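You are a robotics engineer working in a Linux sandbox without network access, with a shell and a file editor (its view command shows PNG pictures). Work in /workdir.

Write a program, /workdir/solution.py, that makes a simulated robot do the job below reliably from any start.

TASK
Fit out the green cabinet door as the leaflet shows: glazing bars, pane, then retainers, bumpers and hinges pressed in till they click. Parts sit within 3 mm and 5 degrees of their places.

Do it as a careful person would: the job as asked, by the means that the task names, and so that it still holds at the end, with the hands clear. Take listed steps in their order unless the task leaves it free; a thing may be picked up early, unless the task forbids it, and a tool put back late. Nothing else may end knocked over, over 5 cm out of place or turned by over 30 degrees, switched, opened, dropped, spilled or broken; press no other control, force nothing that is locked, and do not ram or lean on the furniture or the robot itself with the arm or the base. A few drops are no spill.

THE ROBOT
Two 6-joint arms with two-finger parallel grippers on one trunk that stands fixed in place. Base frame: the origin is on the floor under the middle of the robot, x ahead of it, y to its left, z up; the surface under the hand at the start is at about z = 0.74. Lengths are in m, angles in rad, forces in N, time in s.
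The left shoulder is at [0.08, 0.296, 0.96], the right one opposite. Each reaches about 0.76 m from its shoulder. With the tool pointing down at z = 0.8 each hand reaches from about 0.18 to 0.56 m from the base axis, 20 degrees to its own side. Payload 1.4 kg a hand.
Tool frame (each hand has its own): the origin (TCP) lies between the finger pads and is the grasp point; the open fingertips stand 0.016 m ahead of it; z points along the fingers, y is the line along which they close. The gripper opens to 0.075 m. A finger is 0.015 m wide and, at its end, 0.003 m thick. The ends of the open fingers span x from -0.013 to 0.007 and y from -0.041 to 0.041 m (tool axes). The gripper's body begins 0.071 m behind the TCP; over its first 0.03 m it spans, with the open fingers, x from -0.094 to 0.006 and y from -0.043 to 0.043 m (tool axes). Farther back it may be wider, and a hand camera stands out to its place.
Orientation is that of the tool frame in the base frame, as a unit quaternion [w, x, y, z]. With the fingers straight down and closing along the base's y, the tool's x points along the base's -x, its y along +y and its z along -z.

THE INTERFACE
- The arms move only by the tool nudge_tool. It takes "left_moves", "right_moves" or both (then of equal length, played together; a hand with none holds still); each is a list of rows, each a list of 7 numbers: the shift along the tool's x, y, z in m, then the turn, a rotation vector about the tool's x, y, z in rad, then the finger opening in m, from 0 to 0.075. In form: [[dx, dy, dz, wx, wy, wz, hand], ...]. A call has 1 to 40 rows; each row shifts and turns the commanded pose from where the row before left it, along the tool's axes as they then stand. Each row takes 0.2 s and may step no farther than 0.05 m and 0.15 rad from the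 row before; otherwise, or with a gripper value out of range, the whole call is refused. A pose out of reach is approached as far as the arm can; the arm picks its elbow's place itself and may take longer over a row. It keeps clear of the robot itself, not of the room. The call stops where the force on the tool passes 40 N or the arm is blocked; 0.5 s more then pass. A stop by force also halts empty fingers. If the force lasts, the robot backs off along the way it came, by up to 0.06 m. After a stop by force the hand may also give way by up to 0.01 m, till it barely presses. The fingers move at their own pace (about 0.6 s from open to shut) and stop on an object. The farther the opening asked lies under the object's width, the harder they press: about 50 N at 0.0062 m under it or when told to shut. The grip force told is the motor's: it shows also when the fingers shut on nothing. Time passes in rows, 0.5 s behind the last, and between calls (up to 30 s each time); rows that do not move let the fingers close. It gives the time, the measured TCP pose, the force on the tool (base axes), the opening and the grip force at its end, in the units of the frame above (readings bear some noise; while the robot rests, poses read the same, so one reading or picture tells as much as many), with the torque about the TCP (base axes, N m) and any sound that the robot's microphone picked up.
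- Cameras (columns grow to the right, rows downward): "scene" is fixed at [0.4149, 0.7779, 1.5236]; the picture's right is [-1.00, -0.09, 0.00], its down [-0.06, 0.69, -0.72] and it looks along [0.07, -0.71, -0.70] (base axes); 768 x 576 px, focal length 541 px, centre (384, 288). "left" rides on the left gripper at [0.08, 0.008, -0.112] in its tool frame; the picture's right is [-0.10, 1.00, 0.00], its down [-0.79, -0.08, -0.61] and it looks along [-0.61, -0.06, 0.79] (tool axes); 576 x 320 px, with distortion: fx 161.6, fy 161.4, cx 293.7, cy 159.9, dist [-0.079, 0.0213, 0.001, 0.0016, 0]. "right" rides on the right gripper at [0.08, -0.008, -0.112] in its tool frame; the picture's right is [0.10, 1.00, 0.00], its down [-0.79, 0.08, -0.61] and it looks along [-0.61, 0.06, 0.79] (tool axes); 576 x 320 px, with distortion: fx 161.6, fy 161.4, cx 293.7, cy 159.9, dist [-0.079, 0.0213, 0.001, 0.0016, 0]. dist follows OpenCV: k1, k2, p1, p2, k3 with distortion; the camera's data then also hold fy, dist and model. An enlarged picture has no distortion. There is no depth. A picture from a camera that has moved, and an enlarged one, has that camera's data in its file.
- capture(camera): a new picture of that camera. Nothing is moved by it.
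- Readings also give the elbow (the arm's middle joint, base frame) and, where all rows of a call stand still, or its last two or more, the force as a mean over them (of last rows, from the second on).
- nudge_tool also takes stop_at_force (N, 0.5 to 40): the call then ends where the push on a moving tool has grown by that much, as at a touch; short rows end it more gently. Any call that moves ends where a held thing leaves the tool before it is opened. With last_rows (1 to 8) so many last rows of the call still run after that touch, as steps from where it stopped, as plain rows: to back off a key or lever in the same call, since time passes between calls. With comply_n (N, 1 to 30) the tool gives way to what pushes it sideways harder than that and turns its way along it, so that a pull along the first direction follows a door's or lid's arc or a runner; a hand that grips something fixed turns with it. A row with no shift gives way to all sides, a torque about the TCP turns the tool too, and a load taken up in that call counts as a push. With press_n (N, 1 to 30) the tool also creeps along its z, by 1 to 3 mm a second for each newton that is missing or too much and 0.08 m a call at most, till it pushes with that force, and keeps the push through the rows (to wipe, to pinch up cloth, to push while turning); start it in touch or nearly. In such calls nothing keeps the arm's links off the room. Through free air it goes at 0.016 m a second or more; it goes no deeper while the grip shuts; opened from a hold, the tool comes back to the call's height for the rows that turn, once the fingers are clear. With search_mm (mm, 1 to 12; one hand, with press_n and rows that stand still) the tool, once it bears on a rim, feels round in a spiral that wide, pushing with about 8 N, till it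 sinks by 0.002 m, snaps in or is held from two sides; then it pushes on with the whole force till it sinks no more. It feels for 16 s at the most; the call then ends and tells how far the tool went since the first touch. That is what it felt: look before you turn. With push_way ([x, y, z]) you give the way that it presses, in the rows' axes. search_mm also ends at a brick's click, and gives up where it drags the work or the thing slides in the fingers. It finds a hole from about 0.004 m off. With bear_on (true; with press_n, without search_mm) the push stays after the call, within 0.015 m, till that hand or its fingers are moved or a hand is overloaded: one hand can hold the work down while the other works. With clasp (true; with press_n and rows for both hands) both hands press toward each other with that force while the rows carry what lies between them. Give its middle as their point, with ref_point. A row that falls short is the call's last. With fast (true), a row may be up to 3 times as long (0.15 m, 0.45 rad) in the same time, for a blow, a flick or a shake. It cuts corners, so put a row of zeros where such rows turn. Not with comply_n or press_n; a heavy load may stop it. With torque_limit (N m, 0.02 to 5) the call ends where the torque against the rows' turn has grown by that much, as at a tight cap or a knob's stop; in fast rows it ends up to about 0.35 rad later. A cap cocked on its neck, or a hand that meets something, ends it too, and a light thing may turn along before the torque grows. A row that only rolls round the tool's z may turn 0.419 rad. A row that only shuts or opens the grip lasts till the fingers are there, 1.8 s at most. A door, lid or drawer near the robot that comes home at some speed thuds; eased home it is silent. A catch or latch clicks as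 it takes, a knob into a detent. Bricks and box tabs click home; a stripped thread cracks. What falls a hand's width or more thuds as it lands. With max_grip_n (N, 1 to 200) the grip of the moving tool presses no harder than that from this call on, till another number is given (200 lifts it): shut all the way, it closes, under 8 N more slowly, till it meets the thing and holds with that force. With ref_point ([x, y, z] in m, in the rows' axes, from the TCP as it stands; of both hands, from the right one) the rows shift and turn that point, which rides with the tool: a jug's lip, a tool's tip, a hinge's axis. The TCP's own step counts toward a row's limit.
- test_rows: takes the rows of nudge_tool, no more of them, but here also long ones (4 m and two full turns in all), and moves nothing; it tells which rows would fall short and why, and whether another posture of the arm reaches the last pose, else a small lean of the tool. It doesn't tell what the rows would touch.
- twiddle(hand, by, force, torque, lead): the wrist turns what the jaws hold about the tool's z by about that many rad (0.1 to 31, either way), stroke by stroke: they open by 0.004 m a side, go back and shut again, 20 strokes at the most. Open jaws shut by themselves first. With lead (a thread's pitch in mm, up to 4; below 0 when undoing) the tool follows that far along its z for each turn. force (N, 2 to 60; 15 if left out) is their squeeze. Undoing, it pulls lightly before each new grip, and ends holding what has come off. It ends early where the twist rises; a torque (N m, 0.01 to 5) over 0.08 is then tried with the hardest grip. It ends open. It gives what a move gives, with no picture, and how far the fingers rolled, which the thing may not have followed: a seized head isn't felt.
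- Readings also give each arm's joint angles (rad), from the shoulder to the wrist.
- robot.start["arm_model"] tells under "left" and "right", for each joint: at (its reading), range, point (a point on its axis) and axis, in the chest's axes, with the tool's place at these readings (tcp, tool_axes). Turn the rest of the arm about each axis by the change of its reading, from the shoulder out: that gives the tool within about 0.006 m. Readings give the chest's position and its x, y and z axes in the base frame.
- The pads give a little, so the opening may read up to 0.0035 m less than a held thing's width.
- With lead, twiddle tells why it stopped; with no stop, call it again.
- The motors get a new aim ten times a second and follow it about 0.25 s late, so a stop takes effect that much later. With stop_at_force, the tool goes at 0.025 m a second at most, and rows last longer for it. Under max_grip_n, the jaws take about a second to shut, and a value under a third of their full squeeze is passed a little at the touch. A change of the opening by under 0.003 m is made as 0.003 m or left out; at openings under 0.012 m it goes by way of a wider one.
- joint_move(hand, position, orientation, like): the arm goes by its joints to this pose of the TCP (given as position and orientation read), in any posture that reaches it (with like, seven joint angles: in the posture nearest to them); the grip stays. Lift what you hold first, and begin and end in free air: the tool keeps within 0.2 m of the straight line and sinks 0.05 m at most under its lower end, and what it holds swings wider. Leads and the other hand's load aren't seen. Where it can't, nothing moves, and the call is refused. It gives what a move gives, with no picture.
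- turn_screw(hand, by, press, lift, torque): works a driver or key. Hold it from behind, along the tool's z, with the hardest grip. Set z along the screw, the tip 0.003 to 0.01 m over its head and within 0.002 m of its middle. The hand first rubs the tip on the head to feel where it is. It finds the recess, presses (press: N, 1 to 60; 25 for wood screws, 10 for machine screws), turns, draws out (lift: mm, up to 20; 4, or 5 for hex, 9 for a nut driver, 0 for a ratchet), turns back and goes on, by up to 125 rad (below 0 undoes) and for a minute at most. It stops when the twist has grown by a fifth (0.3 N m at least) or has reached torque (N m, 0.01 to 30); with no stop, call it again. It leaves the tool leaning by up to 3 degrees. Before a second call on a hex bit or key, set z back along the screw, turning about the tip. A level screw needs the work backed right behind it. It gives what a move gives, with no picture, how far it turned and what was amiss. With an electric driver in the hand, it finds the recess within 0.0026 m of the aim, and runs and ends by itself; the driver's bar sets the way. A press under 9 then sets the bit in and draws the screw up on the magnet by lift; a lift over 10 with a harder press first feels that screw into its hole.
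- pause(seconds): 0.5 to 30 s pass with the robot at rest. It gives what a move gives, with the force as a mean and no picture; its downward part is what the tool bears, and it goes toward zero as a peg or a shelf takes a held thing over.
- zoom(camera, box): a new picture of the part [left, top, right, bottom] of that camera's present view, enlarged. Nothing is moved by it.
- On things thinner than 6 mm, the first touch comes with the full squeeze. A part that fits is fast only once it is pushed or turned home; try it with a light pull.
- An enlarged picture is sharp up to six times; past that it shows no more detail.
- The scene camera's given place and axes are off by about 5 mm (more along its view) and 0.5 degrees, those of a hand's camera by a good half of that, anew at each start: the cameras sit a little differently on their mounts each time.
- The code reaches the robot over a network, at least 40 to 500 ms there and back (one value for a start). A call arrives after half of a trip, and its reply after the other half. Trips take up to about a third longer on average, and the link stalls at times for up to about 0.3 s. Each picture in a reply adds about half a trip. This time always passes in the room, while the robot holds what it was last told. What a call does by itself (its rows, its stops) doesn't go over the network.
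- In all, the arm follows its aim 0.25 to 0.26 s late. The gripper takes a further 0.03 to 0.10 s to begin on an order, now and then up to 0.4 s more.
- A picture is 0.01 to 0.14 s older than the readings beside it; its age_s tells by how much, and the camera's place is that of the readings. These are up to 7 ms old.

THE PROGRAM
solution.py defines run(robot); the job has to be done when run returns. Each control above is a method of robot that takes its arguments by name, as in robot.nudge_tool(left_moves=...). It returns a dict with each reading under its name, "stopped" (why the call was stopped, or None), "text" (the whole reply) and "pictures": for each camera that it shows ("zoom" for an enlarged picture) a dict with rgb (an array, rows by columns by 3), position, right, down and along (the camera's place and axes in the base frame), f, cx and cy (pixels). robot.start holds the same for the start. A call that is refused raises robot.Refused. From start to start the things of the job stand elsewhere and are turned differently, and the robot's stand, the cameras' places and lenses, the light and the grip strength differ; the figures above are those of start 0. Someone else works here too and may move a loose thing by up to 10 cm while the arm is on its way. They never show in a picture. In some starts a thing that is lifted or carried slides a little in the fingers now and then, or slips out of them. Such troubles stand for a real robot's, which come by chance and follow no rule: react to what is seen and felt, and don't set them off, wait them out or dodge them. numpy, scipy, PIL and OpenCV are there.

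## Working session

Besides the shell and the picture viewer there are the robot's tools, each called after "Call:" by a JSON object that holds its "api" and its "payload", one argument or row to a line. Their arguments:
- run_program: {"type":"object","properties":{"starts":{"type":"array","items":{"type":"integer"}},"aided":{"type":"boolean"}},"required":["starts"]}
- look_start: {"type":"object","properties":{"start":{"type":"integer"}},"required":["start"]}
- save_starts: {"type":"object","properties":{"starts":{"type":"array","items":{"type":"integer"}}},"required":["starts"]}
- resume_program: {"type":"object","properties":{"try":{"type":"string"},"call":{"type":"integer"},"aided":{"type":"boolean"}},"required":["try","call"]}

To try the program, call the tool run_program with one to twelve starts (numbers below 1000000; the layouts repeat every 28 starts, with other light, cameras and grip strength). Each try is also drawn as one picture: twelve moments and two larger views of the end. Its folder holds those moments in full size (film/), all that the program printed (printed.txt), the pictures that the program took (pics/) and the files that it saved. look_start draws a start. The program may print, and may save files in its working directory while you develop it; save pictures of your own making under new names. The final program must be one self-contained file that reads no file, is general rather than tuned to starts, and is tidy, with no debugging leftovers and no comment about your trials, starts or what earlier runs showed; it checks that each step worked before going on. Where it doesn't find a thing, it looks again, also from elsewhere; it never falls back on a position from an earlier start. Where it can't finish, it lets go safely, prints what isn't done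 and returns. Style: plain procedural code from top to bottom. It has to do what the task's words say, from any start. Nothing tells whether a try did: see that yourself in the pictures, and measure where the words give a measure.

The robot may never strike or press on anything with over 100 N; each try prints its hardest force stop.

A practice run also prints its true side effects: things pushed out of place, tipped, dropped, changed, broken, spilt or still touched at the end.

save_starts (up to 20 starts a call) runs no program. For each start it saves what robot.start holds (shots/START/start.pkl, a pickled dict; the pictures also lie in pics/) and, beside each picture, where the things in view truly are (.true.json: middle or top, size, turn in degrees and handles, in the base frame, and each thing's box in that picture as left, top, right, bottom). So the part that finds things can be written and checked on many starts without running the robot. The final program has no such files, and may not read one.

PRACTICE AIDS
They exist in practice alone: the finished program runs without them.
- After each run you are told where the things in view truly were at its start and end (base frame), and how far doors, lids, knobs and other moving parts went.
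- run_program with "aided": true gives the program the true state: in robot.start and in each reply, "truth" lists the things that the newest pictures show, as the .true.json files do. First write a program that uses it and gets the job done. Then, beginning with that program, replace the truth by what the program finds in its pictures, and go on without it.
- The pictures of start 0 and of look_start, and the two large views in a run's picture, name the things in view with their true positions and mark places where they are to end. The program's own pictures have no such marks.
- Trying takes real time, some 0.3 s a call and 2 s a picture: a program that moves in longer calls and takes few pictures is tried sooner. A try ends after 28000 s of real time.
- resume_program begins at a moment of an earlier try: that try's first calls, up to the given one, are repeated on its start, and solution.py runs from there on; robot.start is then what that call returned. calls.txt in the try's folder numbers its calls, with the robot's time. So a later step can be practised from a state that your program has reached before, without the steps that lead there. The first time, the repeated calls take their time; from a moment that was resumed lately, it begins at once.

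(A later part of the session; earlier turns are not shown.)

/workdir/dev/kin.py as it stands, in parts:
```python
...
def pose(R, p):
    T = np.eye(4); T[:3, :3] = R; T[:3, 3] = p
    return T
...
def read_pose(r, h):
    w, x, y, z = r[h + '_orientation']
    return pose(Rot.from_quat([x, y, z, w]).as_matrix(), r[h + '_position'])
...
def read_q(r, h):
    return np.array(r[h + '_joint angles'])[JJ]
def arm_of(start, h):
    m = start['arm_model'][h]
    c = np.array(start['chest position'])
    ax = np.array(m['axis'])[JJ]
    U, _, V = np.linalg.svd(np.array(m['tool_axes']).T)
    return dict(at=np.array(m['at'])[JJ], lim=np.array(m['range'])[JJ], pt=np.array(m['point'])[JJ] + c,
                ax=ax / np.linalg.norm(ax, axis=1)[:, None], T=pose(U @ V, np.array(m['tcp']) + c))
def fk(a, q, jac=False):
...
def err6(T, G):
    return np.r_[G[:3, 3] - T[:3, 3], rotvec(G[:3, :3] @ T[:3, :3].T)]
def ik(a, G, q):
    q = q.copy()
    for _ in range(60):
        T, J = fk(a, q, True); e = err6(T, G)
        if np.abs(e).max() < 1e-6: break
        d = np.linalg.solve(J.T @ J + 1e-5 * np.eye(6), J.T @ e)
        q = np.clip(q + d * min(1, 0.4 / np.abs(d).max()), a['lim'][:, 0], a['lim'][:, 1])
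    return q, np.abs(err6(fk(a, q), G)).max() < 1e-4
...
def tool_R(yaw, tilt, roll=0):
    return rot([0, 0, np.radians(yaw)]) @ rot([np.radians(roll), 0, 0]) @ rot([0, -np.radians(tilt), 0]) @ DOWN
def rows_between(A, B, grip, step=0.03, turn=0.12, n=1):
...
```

Call:
{"api": "run_program", "payload": {
  "starts": [0]
}}

```text
start 0: the program ran to its end; ended at 49 s after 55 calls; force stops 0; side effects: none; picture: runs/003_start0/film.png
truly, at the start (base frame, m): long glazing bar middle [0.542, 0.179, 0.746], turned -3.0 degrees; short glazing bar middle [0.529, 0.218, 0.746], turned -91.0 degrees; short glazing bar middle [0.45, 0.289, 0.746], turned -86.0 degrees; clear pane middle [0.542, -0.391, 0.757], turned -24.0 degrees; glass retainer middle [0.396, 0.443, 0.758], turned -108.0 degrees; glass retainer middle [0.445, 0.426, 0.758], turned -108.0 degrees; glass retainer middle [0.495, 0.41, 0.758], turned -108.0 degrees; glass retainer middle [0.381, 0.397, 0.758], turned -108.0 degrees; stem bumper middle [0.43, 0.381, 0.757], turned -108.0 degrees; stem bumper middle [0.48, 0.365, 0.757], turned -108.0 degrees; cup hinge middle [0.655, 0.258, 0.78], turned -116.0 degrees; cup hinge middle [0.592, 0.398, 0.78], turned -95.0 degrees; fittings block middle [0.438, 0.404, 0.748], turned -108.0 degrees; green door frame middle [0.535, -0.05, 0.751], turned -90.0 degrees
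truly, at the end (base frame, m): long glazing bar middle [0.542, 0.179, 0.746], turned -3.0 degrees; short glazing bar middle [0.529, 0.218, 0.746], turned -91.0 degrees; short glazing bar middle [0.45, 0.289, 0.746], turned -86.0 degrees; clear pane middle [0.542, -0.391, 0.757], turned -24.0 degrees; glass retainer middle [0.396, 0.443, 0.758], turned -108.0 degrees; glass retainer middle [0.445, 0.426, 0.758], turned -108.0 degrees; glass retainer middle [0.495, 0.41, 0.758], turned -108.0 degrees; glass retainer middle [0.381, 0.397, 0.758], turned -108.0 degrees; stem bumper middle [0.43, 0.381, 0.757], turned -108.0 degrees; stem bumper middle [0.48, 0.365, 0.757], turned -108.0 degrees; cup hinge middle [0.655, 0.258, 0.78], turned -116.0 degrees; cup hinge middle [0.592, 0.398, 0.78], turned -95.0 degrees; green door frame middle [0.535, -0.05, 0.751], turned -90.0 degrees; fittings block middle [0.438, 0.404, 0.748], turned -108.0 degrees; leaflet middle [0.864, -0.099, 0.873], turned -103.0 degrees
err [-4.4   1.7  -8.   -8.25 18.12 -0.14] dq [ 6.82 16.52 -3.3   9.07 -0.58  6.67] True F [5.4, 5.0, -1.2] None 34.8 0.68 []
[0, 0, 1] err [-4.4   1.8  -9.2  -8.25 18.12 -0.14] dq [ 6.82 18.19  0.02  4.08 -0.58  6.67] True F [3.8, 1.9, -2.7] None 35.7 1.01 []
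[0, 0, 1] err [ -4.4    1.6  -10.8   -8.25  18.12  -0.14] dq [ 6.82 19.83  3.38 -0.92 -0.58  6.67] True F [2.4, 1.9, -1.7] None 36.6 0.64 []
[0, 0, 1] err [ -4.     1.4  -11.9   -8.25  18.12  -0.14] dq [ 6.82 21.44  6.78 -5.94 -0.58  6.67] True F [-0.1, 0.5, -3.2] None 37.5 0.68 []
[0, 0, 1] err [ -4.     1.3  -13.1   -8.25  18.12  -0.14] dq [ 6.82 21.03 10.23 -8.97 -0.58  6.67] True F [0.2, 0.5, -3.0] None 38.4 0.69 []
[0, 0, 1] err [ -4.4    1.2  -13.8   -8.25  18.12  -0.14] dq [  6.82  21.59  13.72 -10.02  -0.58   6.67] True F [0.7, 0.0, -2.4] None 39.3 0.64 []
[0, 0, 1] err [ -3.6    1.6  -11.    -7.73  18.12  -2.07] dq [ 6.82 19.12  7.25 -7.08 -0.58  6.67] True F [-4.0, -2.1, -3.3] None 40.1 0.62 []
[0, 0, 1] err [ -3.7    1.5  -12.1   -7.73  18.12  -2.07] dq [  6.82  20.62  10.83 -10.16  -0.58   6.67] True F [0.0, 1.4, -2.7] None 41.0 1.03 []
[0, 0, -1] err [ -3.6    1.4  -10.6   -7.73  18.12  -2.07] dq [ 6.82 19.12  7.25 -5.08 -0.58  6.67] True F [1.4, 1.4, -0.5] None 42.0 0.62 []
[0, 0, -1] err [-3.6   1.4  -9.1  -7.73 18.12 -2.07] dq [ 6.82 17.59  3.72 -0.02 -0.58  6.67] True F [3.1, 2.5, -0.7] None 42.9 0.66 []
[0, 0, -1] err [-3.6   1.4  -7.6  -7.73 18.12 -2.07] dq [ 6.82 16.03  0.23  5.03 -0.58  6.67] True F [4.8, 3.2, -0.3] None 43.8 0.65 []
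[0, 0, -1] err [-3.5   1.3  -6.2  -7.73 18.12 -2.07] dq [ 6.82 14.44 -3.22  8.06 -0.58  6.67] True F [3.7, 3.9, -0.1] None 44.7 0.61 []
[0, 0, -1] err [-3.1   1.5  -4.9  -6.31 14.24  0.38] dq [ 4.82 12.83 -5.62 10.08 -0.58  6.67] True F [4.7, 4.0, 0.1] None 45.6 0.57 []
[0, 0, -1] err [-2.8   1.8  -3.3  -3.87 11.8  -1.04] dq [ 4.82 11.19 -8.98 13.08 -0.58  6.67] True F [3.5, 3.9, -0.7] None 46.5 0.99 []
[0, 0, -1] err [-2.3   2.   -3.   -1.93  9.87 -0.52] dq [ 4.82  9.52 -5.3   9.07 -0.58  6.67] True F [4.1, 4.1, -0.2] None 47.4 0.71 []
0.9619929790496826
0.8860480785369873 1.66 times; it has an f, cx and cy of its own {'position': array([ 0.37, -0.06,  0.91]), 'right': array([-0.09,  0.99, -0.05]), 'down': array([0.39, 0.08, 0.92]), 'along': array([ 0.92,  0.06, -0.39]), 'f': 268.2, 'cx': 296.0, 'cy': 214.8, 'age_s': 0.031} (320, 576, 3) dict_keys(['stopped', 'text', '1.66 times; it has an f, cx and cy of its own', 'pictures'])
every row is in reach
```

```bash
cd /workdir; head -n 56 runs/003_start0/printed.txt | cut -c1-220; ls runs/003_start0 runs/003_start0/pics; head -5 runs/003_start0/calls.txt | cut -c1-200; cd runs/003_start0/pics; python3 -c "
import cv2,numpy as np,glob
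f=sorted(glob.glob('*.png'))[3:7]; print(f)
i=[cv2.imread(x) for x in f]
cv2.imwrite('/tmp/m.png',np.vstack([np.hstack(i[:2]),np.hstack(i[2:])]))"
```

```text
/workdir/runs/003_start0 ['.link', 'solution.py', 'printed.txt', 'pics']
zero err [0.1 0.2 0.  0.  0.  0. ] dq [-0.78 -1.36  1.63 -1.19 -0.1  -0.66] True F [-0.3, 0.1, 0.6] None 0.9 0.75 []
clock: 0.9
left_position: [0.3086, 0.2468, 1.028]
left_orientation: [0.001, 0.001, 1.0, -0.002]
left_wrist_force: [-0.3, 0.1, 0.6]
left_mean force: [0.28, 0.24, -0.16]
left_wrist_torque: [0.0, 0.02, 0.01]
left_grip_width: 0.075
left_grip_force: 0.1
left_joint angles: [0.178, 0.108, 0.0, 1.52, 1.51, 1.567, 0.176]
left_elbow: [0.1079, 0.2909, 1.2219]
right_position: [0.2704, -0.0329, 0.9875]
right_orientation: [0.0, -0.002, 1.0, 0.01]
right_wrist_force: [-0.3, 0.1, 0.1]
right_mean force: [-0.17, 0.16, -0.01]
right_wrist_torque: [-0.04, -0.01, 0.0]
right_grip_width: 0.075
right_grip_force: 0.0
right_joint angles: [0.805, 0.365, 0.0, 1.361, 1.401, 1.557, 0.801]
right_elbow: [0.1391, -0.2181, 1.207]
left joints allow a turn about the tool's z of: [2.269, -1.92]
chest position: [-0.0001, -0.0, 0.96]
chest axes: [[1.0, 0.0, 0.0], [0.0, 1.0, 0.0], [0.0, 0.0, 1.0]]
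dict_keys(['stopped', 'text', 'clock', 'left_position', 'left_orientation', 'left_wrist_force', 'left_mean force', 'left_wrist_torque', 'left_grip_width', 'left_grip_force', 'left_joint angles', 'left_elbow', 'right_posi
a err [ 0.5  -2.    5.6  -1.04 -4.69  3.86] dq [ 5.02 -9.97 -9.32 13.3   5.37  9.13] True F [3.6, -2.0, 2.7] None 3.0 1.61 []
zero err [ 0.3  -1.8   5.2   0.9  -4.69  4.38] dq [ 5.02 -9.97 -7.32 13.3   7.37  9.13] True F [0.9, -1.5, 2.4] None 3.9 0.68 []
zero err [ 0.3  -1.8   5.1   0.9  -4.69  4.38] dq [ 5.02 -9.97 -7.32 13.3   5.37  9.13] True F [1.3, -1.0, 2.2] None 4.8 0.64 []
b err [-4.9   2.8   3.8   5.8   7.93  1.55] dq [  6.82 -11.48   0.7   16.07  -7.58   8.67] True F [1.0, 2.7, 1.5] None 7.3 1.83 []
zero err [-3.7   3.8   3.9   9.66  3.55  2.59] dq [ 6.82 -9.48  0.7   9.07 -7.58  8.67] True F [-2.2, -0.4, 1.2] None 8.3 1.11 []
zero err [-3.7   3.8   3.9   9.66  3.55  2.59] dq [ 6.82 -9.48  0.7   9.07 -7.58  8.67] True F [-1.6, -0.8, 1.0] None 9.1 0.71 []
[1, 0, 0] err [-5.    3.1   3.3   7.72  6.    2.07] dq [  8.53 -12.51   9.23   5.99  -6.83   8.26] True F [-6.2, -2.8, 0.0] None 10.0 0.71 []
[1, 0, 0] err [-4.7   2.7   3.    7.73  3.55  2.07] dq [  6.23 -14.56  11.83   2.87  -6.08   7.85] True F [-6.8, -3.7, 0.4] None 10.9 0.68 []
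[1, 0, 0] err [-4.9   3.4   3.3   9.14  1.62  4.52] dq [  7.92 -15.65  15.5   -0.3   -5.34   9.43] True F [-5.9, -3.5, 0.4] None 11.9 0.7 []
[1, 0, 0] err [-4.1   2.7   3.6   9.66 -2.24  2.59] dq [  6.61 -17.77  15.25  -3.51  -4.6    8.  ] True F [-6.6, -5.1, -1.1] None 12.8 0.61 []
[1, 0, 0] err [-2.9   3.2   3.6  10.18 -4.69  0.66] dq [  6.28 -15.92  14.07  -6.77  -3.86   7.56] True F [-7.0, -3.4, -0.4] None 13.7 0.86 []
[1, 0, 0] err [-2.5   3.3   5.3  12.11 -8.55  1.17] dq [  5.95 -19.11  13.98  -8.08  -3.13   7.11] True F [-8.5, -4.8, -1.2] None 14.7 0.72 []
[1, 0, 0] err [-2.4   4.    4.2  12.11 -8.55  1.17] dq [  7.61 -15.33  13.96  -9.43  -2.4    8.65] True F [-5.5, -3.6, -0.5] None 15.6 0.64 []
[-1, 0, 0] err [-0.9   4.1   4.3  12.11 -8.55  1.17] dq [  5.95 -12.11   4.98  -6.08  -3.13   7.11] True F [-4.3, -1.7, 0.0] None 16.5 0.59 []
[-1, 0, 0] err [  0.1    5.2    4.7   13.52 -10.48   3.62] dq [ 6.28 -6.92 -3.93 -2.77 -3.86  5.56] True F [5.5, 4.1, 0.8] None 17.5 0.76 []
[-1, 0, 0] err [ 1.1   3.8   3.4  10.18 -6.62  0.66] dq [ 2.61 -1.77 -8.75  0.49 -4.6   4.  ] True F [3.3, 1.3, 0.5] None 18.4 0.66 []
[-1, 0, 0] err [0.   2.4  0.7  5.8  1.62 1.55] dq [ 0.92  3.35 -7.5   3.7  -5.34  2.43] True F [2.0, 1.9, 0.4] None 19.4 0.96 []
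[-1, 0, 0] err [-0.5   1.7  -1.8   1.41  7.93  2.45] dq [ 1.23  8.44 -9.17  6.87 -6.08  0.85] True F [4.0, 2.6, 1.2] None 20.3 0.7 []
[-1, 0, 0] err [-1.7   1.6  -4.4  -3.48 14.24  5.28] dq [ 2.53 13.49 -8.77  9.99 -6.83  1.26] True F [5.1, 3.2, 1.3] None 21.2 0.69 []
[-1, 0, 0] err [-2.4  -0.2  -7.5  -5.41 20.55  4.76] dq [-0.18 18.52 -6.3   9.07 -7.58 -0.33] True F [4.7, 4.6, 0.3] None 22.1 0.67 []
[0, 1, 0] err [-2.9  -1.   -7.9  -5.41 20.55  4.76] dq [-1.89 15.12 -0.4   5.89 -8.77 -2.86] True F [3.7, 1.4, -0.2] None 22.9 0.71 []
[0, 1, 0] err [-2.8  -2.5  -7.7  -5.41 20.55  4.76] dq [-4.59 11.69  5.56  2.69 -9.95 -5.38] True F [0.6, -0.1, -2.3] None 23.9 0.75 []
[0, 1, 0] err [-3.   -3.5  -7.6  -5.41 20.55  4.76] dq [-5.28  8.23 11.56 -0.54 -9.12 -5.89] True F [1.3, -0.7, -1.5] None 24.8 1.12 []
[0, 1, 0] err [-3.5  -4.   -7.5  -5.42 20.05  4.76] dq [-3.96  4.75 17.63 -3.8  -8.29 -7.39] True F [-5.7, -5.8, -1.3] None 25.7 0.71 []
[0, 1, 0] err [-2.3  -2.7  -5.1  -3.49 11.8   5.28] dq [-3.63  1.24 16.74 -7.09 -7.45 -5.89] True F [-4.0, -4.2, -0.8] None 26.6 0.73 []
[0, 1, 0] err [-2.1  -2.   -3.8   0.38  7.93  6.31] dq [-2.29 -2.29 16.92 -8.41 -7.61 -6.38] True F [-2.9, -3.4, -0.9] None 27.5 0.71 []
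[0, 1, 0] err [-0.8  -1.5  -0.8   4.76  3.55  5.42] dq [-3.94 -5.86 13.15 -9.76 -8.76 -7.86] True F [-3.1, -3.4, -0.5] None 28.4 0.72 []
[0, -1, 0] err [-0.7  -0.   -0.6   4.76  1.62  5.42] dq [-1.29 -2.29  6.92 -6.41 -7.61 -5.38] True F [-1.1, -1.8, -0.9] None 29.3 0.72 []
[0, -1, 0] err [-0.2   0.6  -0.9   5.28  1.62  3.49] dq [ 0.37  1.24  0.74 -3.09 -6.45 -2.89] True F [0.3, -0.1, 0.2] None 30.2 1.03 []
[0, -1, 0] err [ 0.1   1.7  -0.7   5.28  1.62  3.49] dq [ 1.04  4.75 -5.37  0.19 -5.29 -0.39] True F [3.8, 3.2, 1.0] None 31.2 0.7 []
[0, -1, 0] err [-0.4   2.1  -1.8   1.41  6.    2.45] dq [ 1.72  8.23 -8.43  3.46 -4.12  2.11] True F [3.2, 2.9, 0.6] None 32.1 0.67 []
runs/003_start0:
calls.txt
film
film.png
log.pkl
pics
printed.txt
solution.py

runs/003_start0/pics:
000_left.json
000_left.png
000_right.json
000_right.png
000_scene.json
000_scene.png
058_right.json
058_right.png
059_left.json
059_left.png
060_zoom.json
060_zoom.png
061_zoom.json
061_zoom.png
062_scene.json
062_scene.png
1 0.9 s nudge_tool
2 3.0 s nudge_tool
3 3.9 s nudge_tool
4 4.8 s nudge_tool
5 7.3 s nudge_tool
['058_right.png', '059_left.png', '060_zoom.png', '061_zoom.png']
```

View /tmp/m.png

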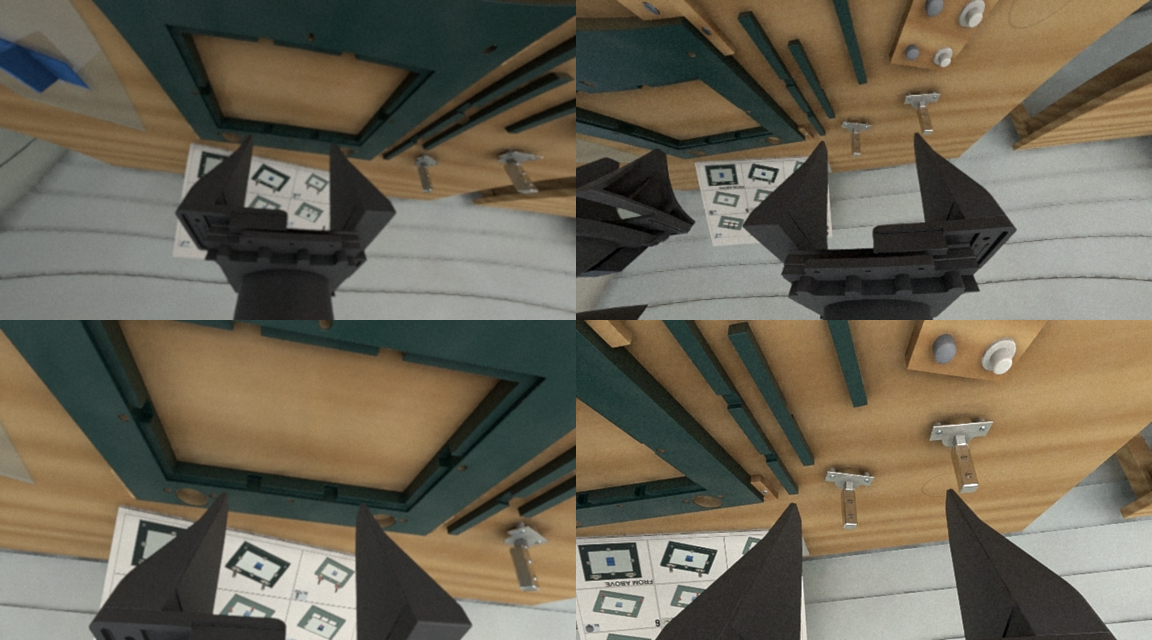

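```bash
cd /workdir; cat > /tmp/a.py <<'EOF'
exec(open('dev/kin.py').read())
import json
np.set_printoptions(precision=2, suppress=True, linewidth=200)
s=pickle.load(open('shots/0/start.pkl','rb'))
arm={h:arm_of(s,h) for h in('left','right')}
log=pickle.load(open('runs/003_start0/log.pkl','rb'))
D=[];TT=[];E=[]
for h,G,r in log[5:]:
    q=read_q(r,h); qc,_=ik(arm[h],G,q); T,J=fk(arm[h],q,True)
    TT.append(J.T@np.r_[r[h+'_wrist_force'],r[h+'_wrist_torque']]); D.append(q-qc); E.append(err6(T,read_pose(r,h)))
D=np.array(D);TT=np.array(TT)
print('fk err',np.mean(E,0)*1e3,np.std(E,0)*1e3)
for j in range(6):
    p=np.polyfit(D[:,j],TT[:,j],1); print(j,p,np.std(TT[:,j]-np.polyval(p,D[:,j])))
H=cv2.getPerspectiveTransform(np.float32([(254,52),(651,75),(630,499),(131,463)]),np.float32([(130,-180),(-130,-180),(-130,180),(130,180)]))
pts=dict(reb1=(317,103),reb2=(569,119),reb3=(538,421),reb4=(244,400),cup1=(269,120),cup2=(199,370.5),d1=(290,96),d2=(276,145),d3=(224.5,339.5),d4=(207,404),r1=(443.5,103.5),r2=(270,238),r3=(567,258),r4=(387.5,420),b1=(611,96.5),b2=(582,459.5))
for k,v in pts.items(): print(k,cv2.perspectiveTransform(np.float32([[v]]),H).ravel())
def table(name,h,p,yaws):
    print(name,h,p)
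    for yaw in yaws:
        o=''
        for t in range(-40,75,5):
            a=arm[h]; az=np.arctan2(p[1]-a['pt'][0][1],p[0]-0.06)
            q0=np.array([az*a['ax'][0][2],0.8,1.8,1,1.57,0])
            q,ok=ik(a,pose(tool_R(yaw,t),p),q0)
            o+=f' {t}:{q[2]:.2f}' if ok else ''
        if o: print('  yaw',yaw,o[:150])
table('long','left',[.535,-.05,.76],[-90,90])
table('long+','left',[.535,-.03,.76],[-90,90])
table('short','left',[.535,-.092,.76],[0])
table('short-','left',[.505,-.092,.76],[0])
table('retR','left',[.535,-.188,.777],[-180,-150,-45,60,90])
table('retF','left',[.623,-.05,.777],[-180,-150,-32,90])
table('retF','right',[.623,-.05,.777],[-120,-90,24,150])
table('bumpR','left',[.435,-.2,.775],[-180,-53,60,90])
table('hingeL','left',[.648,.06,.815],[0,-90,90])
table('hingeR','left',[.648,-.16,.815],[0,-90])
table('hingeR','right',[.648,-.16,.815],[0,-90,90])
table('pane','right',[.535,-.05,.78],[90,-90])
table('hpick','left',[.745,.23,.805],[0,-23])
table('ppick','right',[.66,-.39,.762],[-19,20])
EOF
python3 /tmp/a.py
```

```text
fk err [ 0.   -0.06  0.15  0.04 -0.33 -0.58] [0.29 0.31 0.32 0.82 1.02 1.49]
0 [56.8 -0.1] 0.39627736314407797
1 [-7.    0.27] 0.790949455055095
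2 [163.86  -0.53] 0.7290210172480462
3 [-100.24   -0.01] 0.9454780504847163
4 [-25.75  -0.21] 0.1286421858176352
5 [11.41 -0.  ] 0.11915634730839224
reb1 [  80.51 -130.3 ]
reb2 [ -79.94 -129.29]
reb3 [-79.12 130.27]
reb4 [ 79.57 129.92]
cup1 [ 107.88 -110.27]
cup2 [108.08 110.39]
d1 [  98.78 -135.82]
d2 [ 99.28 -86.13]
d3 [98.75 85.38]
d4 [ 98.82 134.71]
r1 [   0.44 -137.47]
r2 [88.12 -0.49]
r3 [-86.63   0.32]
r4 [  0.8  137.13]
b1 [-105.24 -154.89]
b2 [-104.    155.37]
long left [0.535, -0.05, 0.76]
  yaw -90  35:0.48 40:0.72 45:0.86 50:0.98 55:1.07 60:1.16 65:1.23 70:1.29
long+ left [0.535, -0.03, 0.76]
  yaw -90  30:0.41 35:0.68 40:0.84 45:0.96 50:1.05 55:1.14 60:1.21 65:1.27 70:1.33
  yaw 90  -40:1.09 -35:1.04 -30:0.97 -25:0.89 -20:0.78
short left [0.535, -0.092, 0.76]
  yaw 0  40:0.68 45:0.89 50:1.03 55:1.15 60:1.24 65:1.32 70:1.38
short- left [0.505, -0.092, 0.76]
  yaw 0  30:0.46 35:0.77 40:0.95 45:1.09 50:1.21 55:1.30 60:1.38 65:1.45 70:1.50
retR left [0.535, -0.188, 0.777]
  yaw -45  50:0.65 55:0.89 60:1.04 65:1.15 70:1.23
retF left [0.623, -0.05, 0.777]
  yaw -32  45:0.67 50:0.91 55:1.08 60:1.20 65:1.30 70:1.37
retF right [0.623, -0.05, 0.777]
  yaw 24  30:0.29 35:0.81 40:1.03 45:1.20 50:1.34 55:1.45 60:1.54 65:1.62 70:1.67
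bumpR left [0.435, -0.2, 0.775]
  yaw -53  35:0.66 40:0.94 45:1.13 50:1.27 55:1.39 60:1.48 65:1.56 70:1.62
hingeL left [0.648, 0.06, 0.815]
  yaw 0  40:0.60 45:0.88 50:1.07 55:1.21 60:1.32 65:1.41 70:1.49
hingeR left [0.648, -0.16, 0.815]
hingeR right [0.648, -0.16, 0.815]
  yaw 0  30:0.50 35:0.86 40:1.08 45:1.24 50:1.38 55:1.49 60:1.59 65:1.67 70:1.73
pane right [0.535, -0.05, 0.78]
  yaw 90  15:0.51 20:0.71 25:0.84 30:0.95 35:1.03 40:1.11 45:1.17 50:1.23 55:1.28 60:1.33 65:1.37 70:1.42
  yaw -90  -40:1.23 -35:1.21 -30:1.17 -25:1.13 -20:1.08 -15:1.01 -10:0.94 -5:0.84 0:0.72 5:0.54
hpick left [0.745, 0.23, 0.805]
  yaw 0  50:0.39 55:0.77 60:0.96 65:1.09 70:1.18
  yaw -23  55:0.66 60:0.88 65:1.02 70:1.12
ppick right [0.66, -0.39, 0.762]
  yaw -19  30:0.62 35:0.91 40:1.11 45:1.26 50:1.39 55:1.49 60:1.58 65:1.64 70:1.69
  yaw 20  30:0.32 35:0.77 40:0.98 45:1.14 50:1.27 55:1.37 60:1.46 65:1.52 70:1.57
```

```bash
cd /workdir
cat > dev/e2.py <<'EOF'
np.set_printoptions(precision=2, suppress=True, linewidth=200)
def run(robot):
    s = robot.start
    cmd = {h: read_pose(s, h) for h in ('left', 'right')}
    arm = {h: arm_of(s, h) for h in cmd}
    qc = {h: ik(arm[h], cmd[h], arm[h]['at'])[0] for h in cmd}
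    log = []; last = {}
    t0 = time.time()
    def path(h, qs, grip=0.075):
        rows = []
        for q in qs:
            G = fk(arm[h], q); rows += rows_between(cmd[h], G, grip, 0.045, 0.14); cmd[h] = G
        qc[h] = qs[-1]
        for i in range(0, len(rows), 40):
            r = robot.nudge_tool(**{h + '_moves': rows[i:i + 40]})
        last['r'] = r
        return r
    def go(h, G, grip=0.075):
        q, ok = ik(arm[h], G, qc[h])
        if not ok or q[2] < 0.4: return None
        n = int(np.abs(q - qc[h]).max() / 0.1) + 1
        r = path(h, [qc[h] + (q - qc[h]) * k / n for k in range(1, n + 1)] + [q, q], grip)
        print(h, 'dq', (read_q(r, h) - q) * 1000, r['stopped'], r['clock'])
        return r
    def snap(h, box=None, tag=''):
        p = (robot.zoom(camera=h, box=box)['pictures']['zoom'] if box else robot.capture(camera=h)['pictures'][h])
        log.append(dict(h=h, tag=tag, r=last['r'], pic=p, qc=qc.get(h)))
    rng = np.random.default_rng(1)
    park = dict(left=pose(tool_R(20, 0), [0.25, 0.42, 0.98]), right=pose(tool_R(-20, 0), [0.25, -0.42, 0.98]))
    go('right', park['right'])
    for h, sg in (('left', 1), ('right', -1)):
        n = 0
        while n < 20:
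            p = np.array([rng.uniform(.36, .6), -0.05 + rng.uniform(-.13, .13), rng.uniform(.86, .95)])
            yaw = -sg * rng.uniform(-15, 95); tilt = rng.uniform(0, 45)
            G = pose(tool_R(yaw, tilt), p)
            c = G @ [0.08, 0, -0.112, 1]; d = np.array([.535, -.05, .76]) - c[:3]
            if d @ (G[:3, :3] @ [-.3, 0, .95]) / np.linalg.norm(d) < 0.88: continue
            if go(h, G) is None: continue
            n += 1
            if n % 4 == 0:
                q = qc[h]; band = np.array([7, 21, 17, 13, 10, 10]) * 1e-3
                m = 8
                sc = np.repeat(np.linspace(1.4, 0.6, m) * (-1.) ** np.arange(m), 2 if n % 8 else 1) * (1 if n % 8 else 1.5)
                r = path(h, [q + band * k for k in sc] + [q])
                print('   dither', n % 8, (read_q(r, h) - q) * 1000, err6(cmd[h], read_pose(r, h)) * 1000)
            snap(h, tag='cal')
        go(h, park[h])
    snap('scene')
    print('real', time.time() - t0, t0)
    pickle.dump(dict(start=s, log=log), open('log.pkl', 'wb'))
EOF
cat dev/kin.py dev/e2.py > solution.py
```

```text
(no output)
```

Call:
{"api": "run_program", "payload": {
  "starts": [0,17,18]
}}

```text
start 0: the program ran to its end; ended at 183 s after 94 calls; force stops 0; side effects: none; picture: runs/004_start0/film.png
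truly, at the start (base frame, m): long glazing bar middle [0.542, 0.179, 0.746], turned -3.0 degrees; short glazing bar middle [0.529, 0.218, 0.746], turned -91.0 degrees; short glazing bar middle [0.45, 0.289, 0.746], turned -86.0 degrees; clear pane middle [0.542, -0.391, 0.757], turned -24.0 degrees; glass retainer middle [0.396, 0.443, 0.758], turned -108.0 degrees; glass retainer middle [0.445, 0.426, 0.758], turned -108.0 degrees; glass retainer middle [0.495, 0.41, 0.758], turned -108.0 degrees; glass retainer middle [0.381, 0.397, 0.758], turned -108.0 degrees; stem bumper middle [0.43, 0.381, 0.757], turned -108.0 degrees; stem bumper middle [0.48, 0.365, 0.757], turned -108.0 degrees; cup hinge middle [0.655, 0.258, 0.78], turned -116.0 degrees; cup hinge middle [0.592, 0.398, 0.78], turned -95.0 degrees; fittings block middle [0.438, 0.404, 0.748], turned -108.0 degrees; green door frame middle [0.535, -0.05, 0.751], turned -90.0 degrees
truly, at the end (base frame, m): long glazing bar middle [0.542, 0.179, 0.746], turned -3.0 degrees; short glazing bar middle [0.529, 0.218, 0.746], turned -91.0 degrees; short glazing bar middle [0.45, 0.289, 0.746], turned -86.0 degrees; clear pane middle [0.542, -0.391, 0.757], turned -24.0 degrees; glass retainer middle [0.396, 0.443, 0.758], turned -108.0 degrees; glass retainer middle [0.445, 0.426, 0.758], turned -108.0 degrees; glass retainer middle [0.495, 0.41, 0.758], turned -108.0 degrees; glass retainer middle [0.381, 0.397, 0.758], turned -108.0 degrees; stem bumper middle [0.43, 0.381, 0.757], turned -108.0 degrees; stem bumper middle [0.48, 0.365, 0.757], turned -108.0 degrees; cup hinge middle [0.655, 0.258, 0.78], turned -116.0 degrees; cup hinge middle [0.592, 0.398, 0.78], turned -95.0 degrees; fittings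 block middle [0.438, 0.404, 0.748], turned -108.0 degrees
8.07  8.97  8.13] None 59.1
left dq [ -4.88  -9.25   3.95  15.26 -11.31 -10.1 ] None 62.9
left dq [ 4.73 14.63 -3.69 -6.37  9.86  8.16] None 67.3
left dq [ -3.97 -15.15   9.41  11.97  -9.99  -9.78] None 70.1
   dither 0 [ 1.03  5.85 -8.59  2.97  2.01 -2.78] [ 0.81 -0.32 -0.55  2.35 -1.92 -0.67]
left dq [  3.74  18.15 -11.85  -3.59   9.79   9.78] None 76.8
left dq [ -2.88 -12.61  12.84  -7.39  -5.39 -10.53] None 79.4
left dq [ -6.47  19.71 -12.04  14.16 -12.25 -10.72] None 82.6
left dq [  5.37   1.75  13.53 -10.32  13.55   6.65] None 85.2
   dither 4 [ 0.37 -1.25 -0.47  1.68  1.55 -0.35] [ 0.01  0.43  0.49  2.38  0.9  -1.59]
left dq [ 11.26   9.04  -7.5  -12.13  17.32  15.32] None 93.1
right dq [ -0.74 -23.45  23.52 -15.06   1.99   6.67] None 96.3
right dq [  4.51  17.33 -13.83  14.87   9.56   6.55] None 99.7
right dq [ -6.11 -11.71   9.52  -6.96 -12.06  -8.12] None 103.7
right dq [  4.63 -12.1    3.02  -4.46 -14.81  -6.12] None 106.1
   dither 4 [-0.37  5.9  -3.98  4.54 -0.81 -4.12] [-0.24 -0.23 -1.63 -5.4   5.88  4.27]
right dq [  4.89  17.54 -11.72   0.96  -8.67 -11.26] None 112.8
right dq [-3.04 -9.78  4.09 -3.91 12.19  7.62] None 115.3
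right dq [ -4.45  23.28 -14.63  16.58  -9.27  -5.62] None 117.8
right dq [ 4.49 24.94 -1.21 19.29 -8.4   3.91] None 120.0
   dither 0 [-0.51  1.94 -5.21  2.29  2.6  -3.09] [ 1.17 -0.55  0.8  -2.57 -1.76  0.71]
right dq [  4.07 -14.24  10.91 -11.9   10.61   5.31] None 127.9
right dq [ -4.43  21.66 -12.03  12.6  -10.62  -9.42] None 131.1
right dq [ -2.85 -16.54  13.07  -8.67 -13.19  -8.13] None 133.4
right dq [  5.3   17.   -10.96  10.42  15.11   7.42] None 136.8
   dither 4 [ 2.3   3.   -1.96  5.42  3.11 -0.58] [-0.74  0.34 -1.32 -4.97  6.36  1.69]
right dq [ -5.37 -12.02   4.32  -5.43  -9.95   6.88] None 144.6
right dq [ -5.79  -5.84  -5.76   5.27 -10.15  -7.99] None 148.9
right dq [ 6.51 19.98 -9.76 12.82 14.67  7.45] None 152.1
right dq [  4.6  -15.53   8.82  -9.48  10.     1.34] None 154.9
   dither 0 [-0.4   0.47  1.82  1.52 -0.   -5.66] [-0.63 -1.09 -0.33 -1.39  2.64  3.79]
right dq [ -5.38  20.5  -12.61  12.68  13.58   3.24] None 161.2
right dq [ -6.15  15.94  -3.47   6.91 -11.86  -9.45] None 165.6
right dq [  5.5  -18.07  17.35 -16.58  14.33   5.26] None 170.3
right dq [  3.47  19.26 -14.32  13.82  -9.99 -14.93] None 173.5
   dither 4 [-2.53  6.26 -3.32  0.82  3.01 -2.93] [ 0.43 -1.24 -1.95 -3.93  2.5   0.85]
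right dq [ 10.52  16.23 -14.52  -4.33  -8.94   6.44] None 182.6
real 164.62412810325623 1798475084.234875

start 17: the program ran to its end; ended at 179 s after 94 calls; force stops 0; side effects: none; picture: runs/004_start17/film.png
truly, at the start (base frame, m): long glazing bar middle [0.545, 0.184, 0.746], turned 5.0 degrees; short glazing bar middle [0.502, 0.25, 0.746], turned -88.0 degrees; short glazing bar middle [0.478, 0.302, 0.746], turned -104.0 degrees; clear pane middle [0.609, -0.37, 0.757], turned -14.0 degrees; glass retainer middle [0.321, 0.417, 0.758], turned -90.0 degrees; glass retainer middle [0.373, 0.417, 0.758], turned -90.0 degrees; glass retainer middle [0.425, 0.418, 0.758], turned -90.0 degrees; glass retainer middle [0.321, 0.369, 0.758], turned -90.0 degrees; stem bumper middle [0.373, 0.369, 0.757], turned -90.0 degrees; stem bumper middle [0.425, 0.37, 0.757], turned -90.0 degrees; cup hinge middle [0.658, 0.267, 0.78], turned -81.0 degrees; cup hinge middle [0.499, 0.416, 0.78], turned -104.0 degrees; fittings block middle [0.373, 0.393, 0.748], turned -90.0 degrees; green door frame middle [0.535, -0.05, 0.751], turned -90.0 degrees
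truly, at the end (base frame, m): long glazing bar middle [0.545, 0.184, 0.746], turned 5.0 degrees; short glazing bar middle [0.502, 0.25, 0.746], turned -88.0 degrees; short glazing bar middle [0.478, 0.302, 0.746], turned -104.0 degrees; clear pane middle [0.609, -0.37, 0.757], turned -14.0 degrees; glass retainer middle [0.321, 0.417, 0.758], turned -90.0 degrees; glass retainer middle [0.373, 0.417, 0.758], turned -90.0 degrees; glass retainer middle [0.425, 0.418, 0.758], turned -90.0 degrees; glass retainer middle [0.321, 0.369, 0.758], turned -90.0 degrees; stem bumper middle [0.373, 0.369, 0.757], turned -90.0 degrees; stem bumper middle [0.425, 0.37, 0.757], turned -90.0 degrees; cup hinge middle [0.658, 0.267, 0.78], turned -81.0 degrees; cup hinge middle [0.499, 0.416, 0.78], turned -104.0 degrees; fittings block middle [0.373, 0.393, 0.748], turned -90.0 degrees
 -10.89   9.1    9.68   5.74] None 58.8
left dq [ -7.24 -10.46  -2.66  20.78 -16.69 -10.59] None 62.5
left dq [  4.37  17.45 -12.43  -1.36  11.57   3.71] None 66.8
left dq [ -3.29 -16.9    6.84   6.24 -12.39  -6.11] None 69.5
   dither 0 [ 0.71 -2.9   4.84 -5.76  1.61  1.89] [-0.09 -0.62  0.45 -2.19 -3.93  2.71]
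left dq [  5.3   12.85  -1.31 -11.77  11.45   4.26] None 76.1
left dq [ -3.2  -18.69  20.84 -13.39  -8.6  -10.96] None 78.4
left dq [-4.73 16.49 -5.68 11.78 -9.54 -6.13] None 81.5
left dq [ 3.1  -0.07 16.2  -9.27  8.38  4.28] None 84.0
   dither 4 [ 1.1  -0.07 -0.8   4.73  1.38 -4.72] [-0.99  0.63  0.09  4.47  0.94 -3.5 ]
left dq [  4.91  14.    -4.99 -11.67  14.16   6.86] None 91.9
right dq [ -3.23 -10.87  -2.74  -4.36  -4.94   4.13] None 95.0
right dq [ 3.83 20.41 -9.85  7.16  9.55  4.77] None 98.3
right dq [ -2.65 -16.18  10.12 -10.04 -10.16  -5.67] None 102.2
right dq [  4.28 -14.4    6.31 -10.48 -10.83 -14.52] None 104.5
   dither 4 [ 3.28  2.6  -0.69 -3.48  1.17  0.48] [-0.04  1.17 -0.73 -0.3  -1.52  2.79]
right dq [  6.69  18.23 -11.19  -0.27  -6.64  -6.52] None 111.0
right dq [ -4.41 -18.95  16.2  -18.86   7.2    5.2 ] None 113.3
right dq [ -4.85  18.55 -13.7   15.33 -12.33 -11.06] None 115.8
right dq [ 4.14 16.27 -0.35 15.04 -4.52  6.55] None 117.9
   dither 0 [-0.86  1.27 -4.35  3.04  2.48 -0.45] [ 0.77 -0.75  0.9  -1.37 -1.67 -3.09]
right dq [  4.69 -12.26   3.22  -9.91  13.55   8.85] None 125.7
right dq [ -4.83  19.3   -9.66  11.65 -14.73  -6.82] None 128.8
right dq [ -3.27  -9.17   0.84  -4.82  -8.29 -14.58] None 131.1
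right dq [ 6.74 15.93 -8.69  8.48 14.92  5.85] None 134.4
   dither 4 [ 1.74  0.93  8.31 -9.52  0.92 -3.15] [-0.34  0.44 -2.52 -0.47 -1.27  2.31]
right dq [ -2.02 -16.78   6.81 -11.97  -5.98   5.18] None 141.9
right dq [ -4.14  -6.44  -1.83   2.93  -8.14 -10.39] None 146.2
right dq [  6.02  16.47 -11.09  14.69  11.62   6.92] None 149.3
right dq [  4.14  -5.18 -11.1   -0.88  10.03   9.84] None 152.0
   dither 0 [-0.86  3.82 -9.1   1.12  0.03 -4.16] [ 1.57  0.51  0.57  1.58 -4.77  3.6 ]
right dq [ -4.09  16.26 -12.3   13.85   7.4    6.52] None 158.1
right dq [ -3.54  18.19 -10.43   8.49  -5.95  -6.89] None 162.3
right dq [  3.05 -12.47   0.21  -0.76  12.22   4.76] None 166.8
right dq [  3.19  16.96  -5.13   7.96 -11.02 -10.24] None 169.9
   dither 4 [-0.81  6.96  1.87 -5.04  2.98 -5.24] [ 0.23 -1.04 -3.45 -6.27  2.1   2.37]
right dq [ 6.79  9.89 -9.68 -9.82 -8.85  8.65] None 178.9
real 158.7507200241089 1798475084.3746092

start 18: the program ran to its end; ended at 210 s after 94 calls; force stops 0; side effects: none; picture: runs/004_start18/film.png
truly, at the start (base frame, m): long glazing bar middle [0.48, 0.181, 0.746], turned 4.0 degrees; short glazing bar middle [0.465, 0.231, 0.746], turned -94.0 degrees; short glazing bar middle [0.439, 0.272, 0.746], turned -87.0 degrees; clear pane middle [0.596, -0.376, 0.757], turned 21.0 degrees; glass retainer middle [0.426, 0.412, 0.758], turned -104.0 degrees; glass retainer middle [0.476, 0.4, 0.758], turned -104.0 degrees; glass retainer middle [0.527, 0.388, 0.758], turned -104.0 degrees; glass retainer middle [0.414, 0.366, 0.758], turned -104.0 degrees; stem bumper middle [0.465, 0.353, 0.757], turned -104.0 degrees; stem bumper middle [0.515, 0.341, 0.757], turned -104.0 degrees; cup hinge middle [0.61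, 0.251, 0.78], turned -86.0 degrees; cup hinge middle [0.689, 0.256, 0.78], turned -100.0 degrees; green door frame middle [0.535, -0.05, 0.751], turned -90.0 degrees; fittings block middle [0.471, 0.377, 0.748], turned -104.0 degrees
truly, at the end (base frame, m): long glazing bar middle [0.48, 0.181, 0.746], turned 4.0 degrees; short glazing bar middle [0.465, 0.231, 0.746], turned -94.0 degrees; short glazing bar middle [0.439, 0.272, 0.746], turned -87.0 degrees; clear pane middle [0.596, -0.376, 0.757], turned 21.0 degrees; glass retainer middle [0.426, 0.412, 0.758], turned -104.0 degrees; glass retainer middle [0.476, 0.4, 0.758], turned -104.0 degrees; glass retainer middle [0.527, 0.388, 0.758], turned -104.0 degrees; glass retainer middle [0.414, 0.366, 0.758], turned -104.0 degrees; stem bumper middle [0.465, 0.353, 0.757], turned -104.0 degrees; stem bumper middle [0.515, 0.341, 0.757], turned -104.0 degrees; cup hinge middle [0.61, 0.251, 0.78], turned -86.0 degrees; cup hinge middle [0.689, 0.256, 0.78], turned -100.0 degrees; fittings block middle [0.471, 0.377, 0.748], turned -104.0 degrees
ft dq [ 4.48 21.65 -8.14  8.59 13.74 12.62] None 68.5
left dq [ -1.44 -13.     5.52  12.2   -9.71  -6.66] None 72.8
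left dq [ 2.23 17.45 -7.89  1.2  11.64  3.64] None 77.8
left dq [ -3.45 -15.17   7.74   5.72  -8.36  -8.18] None 81.2
   dither 0 [ 0.55  3.83  5.74 -5.28  0.64 -1.18] [-0.59 -0.32 -3.35  3.17  2.6  -2.72]
left dq [ 8.12 14.79 -2.7  -7.22 12.52 11.15] None 88.7
left dq [ -5.43 -20.95  18.87 -19.05  -6.49 -11.12] None 91.6
left dq [-5.03 18.07 -9.67 14.2  -7.57 -8.32] None 95.3
left dq [ 6.83 -4.65 12.72 -8.08 10.46  4.07] None 98.5
   dither 4 [-0.17 -0.65  7.72 -0.08  1.46 -4.93] [-1.29  1.83 -1.91  6.39  4.97 -3.41]
left dq [ 10.11  11.91 -13.28  -4.21  12.29  13.13] None 107.2
right dq [ -3.88 -20.36   7.37  -5.02  -0.86  -0.53] None 110.5
right dq [  8.45  15.3  -11.37  10.47  13.71   8.4 ] None 114.4
right dq [ -2.34 -18.08  17.23 -10.31  -7.01  -5.4 ] None 119.0
right dq [  6.48 -16.51  13.74 -10.83  -4.72  -7.33] None 121.9
   dither 4 [-0.52  4.49 -2.26  0.17 -2.72 -4.33] [ 0.46 -0.23 -1.13 -0.51  0.45  2.83]
right dq [  2.86  18.06  -8.68  -5.65 -10.55  -9.36] None 129.4
right dq [-8.21 -5.15 -2.21 -3.29  7.29  2.39] None 132.3
right dq [-4.65 18.72 -6.68  5.12 -5.22 -5.88] None 135.5
right dq [ 6.35 18.39  4.71  4.85 -8.37  1.73] None 138.2
   dither 0 [ 0.35 -0.61  0.71 -1.15  0.63 -0.27] [-0.43  0.05 -0.3  -0.81  0.28  1.35]
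right dq [ 7.09 -4.01  1.65 -5.88  8.76  7.26] None 146.9
right dq [ -5.52  22.31 -11.41  11.33  -7.54  -8.57] None 150.7
right dq [ -7.04 -24.03  21.85 -13.01 -13.15 -14.38] None 153.6
right dq [ 5.21 17.85 -5.32  0.97  8.21  4.26] None 157.6
   dither 4 [-3.79  7.85 -7.32 10.97 -3.79 -4.74] [-0.44 -1.36 -1.32  0.48  9.57  1.72]
right dq [ -1.58  -5.37 -12.93   3.22  -7.83   8.59] None 166.1
right dq [ -5.96  -3.93 -12.74   6.28  -7.06 -10.23] None 171.0
right dq [  6.32  22.57 -10.93  11.38   7.75   5.19] None 174.8
right dq [  6.45 -16.53  10.76 -11.44   8.13   7.13] None 178.1
   dither 0 [  2.45   6.47 -17.24   5.56   0.13  -1.87] [ 1.57  1.71  0.77  0.77 -3.08  6.25]
right dq [ -5.61  20.34 -12.11   7.41  11.64   4.95] None 185.2
right dq [ -8.35  18.35  -8.39   7.29 -11.83  -6.72] None 190.0
right dq [  5.45 -12.93   6.16  -5.49   9.46   2.14] None 195.2
right dq [ 4.43 18.88 -6.74  6.61 -9.88 -5.03] None 198.9
   dither 4 [-2.57  9.88 -4.74  1.61 -2.88 -3.03] [ 0.53 -0.44 -3.45 -0.73  7.01  1.81]
right dq [  1.92  16.55  -8.98 -10.21  -4.79   4.76] None 208.8
real 178.55580472946167 1798475083.4590151
```

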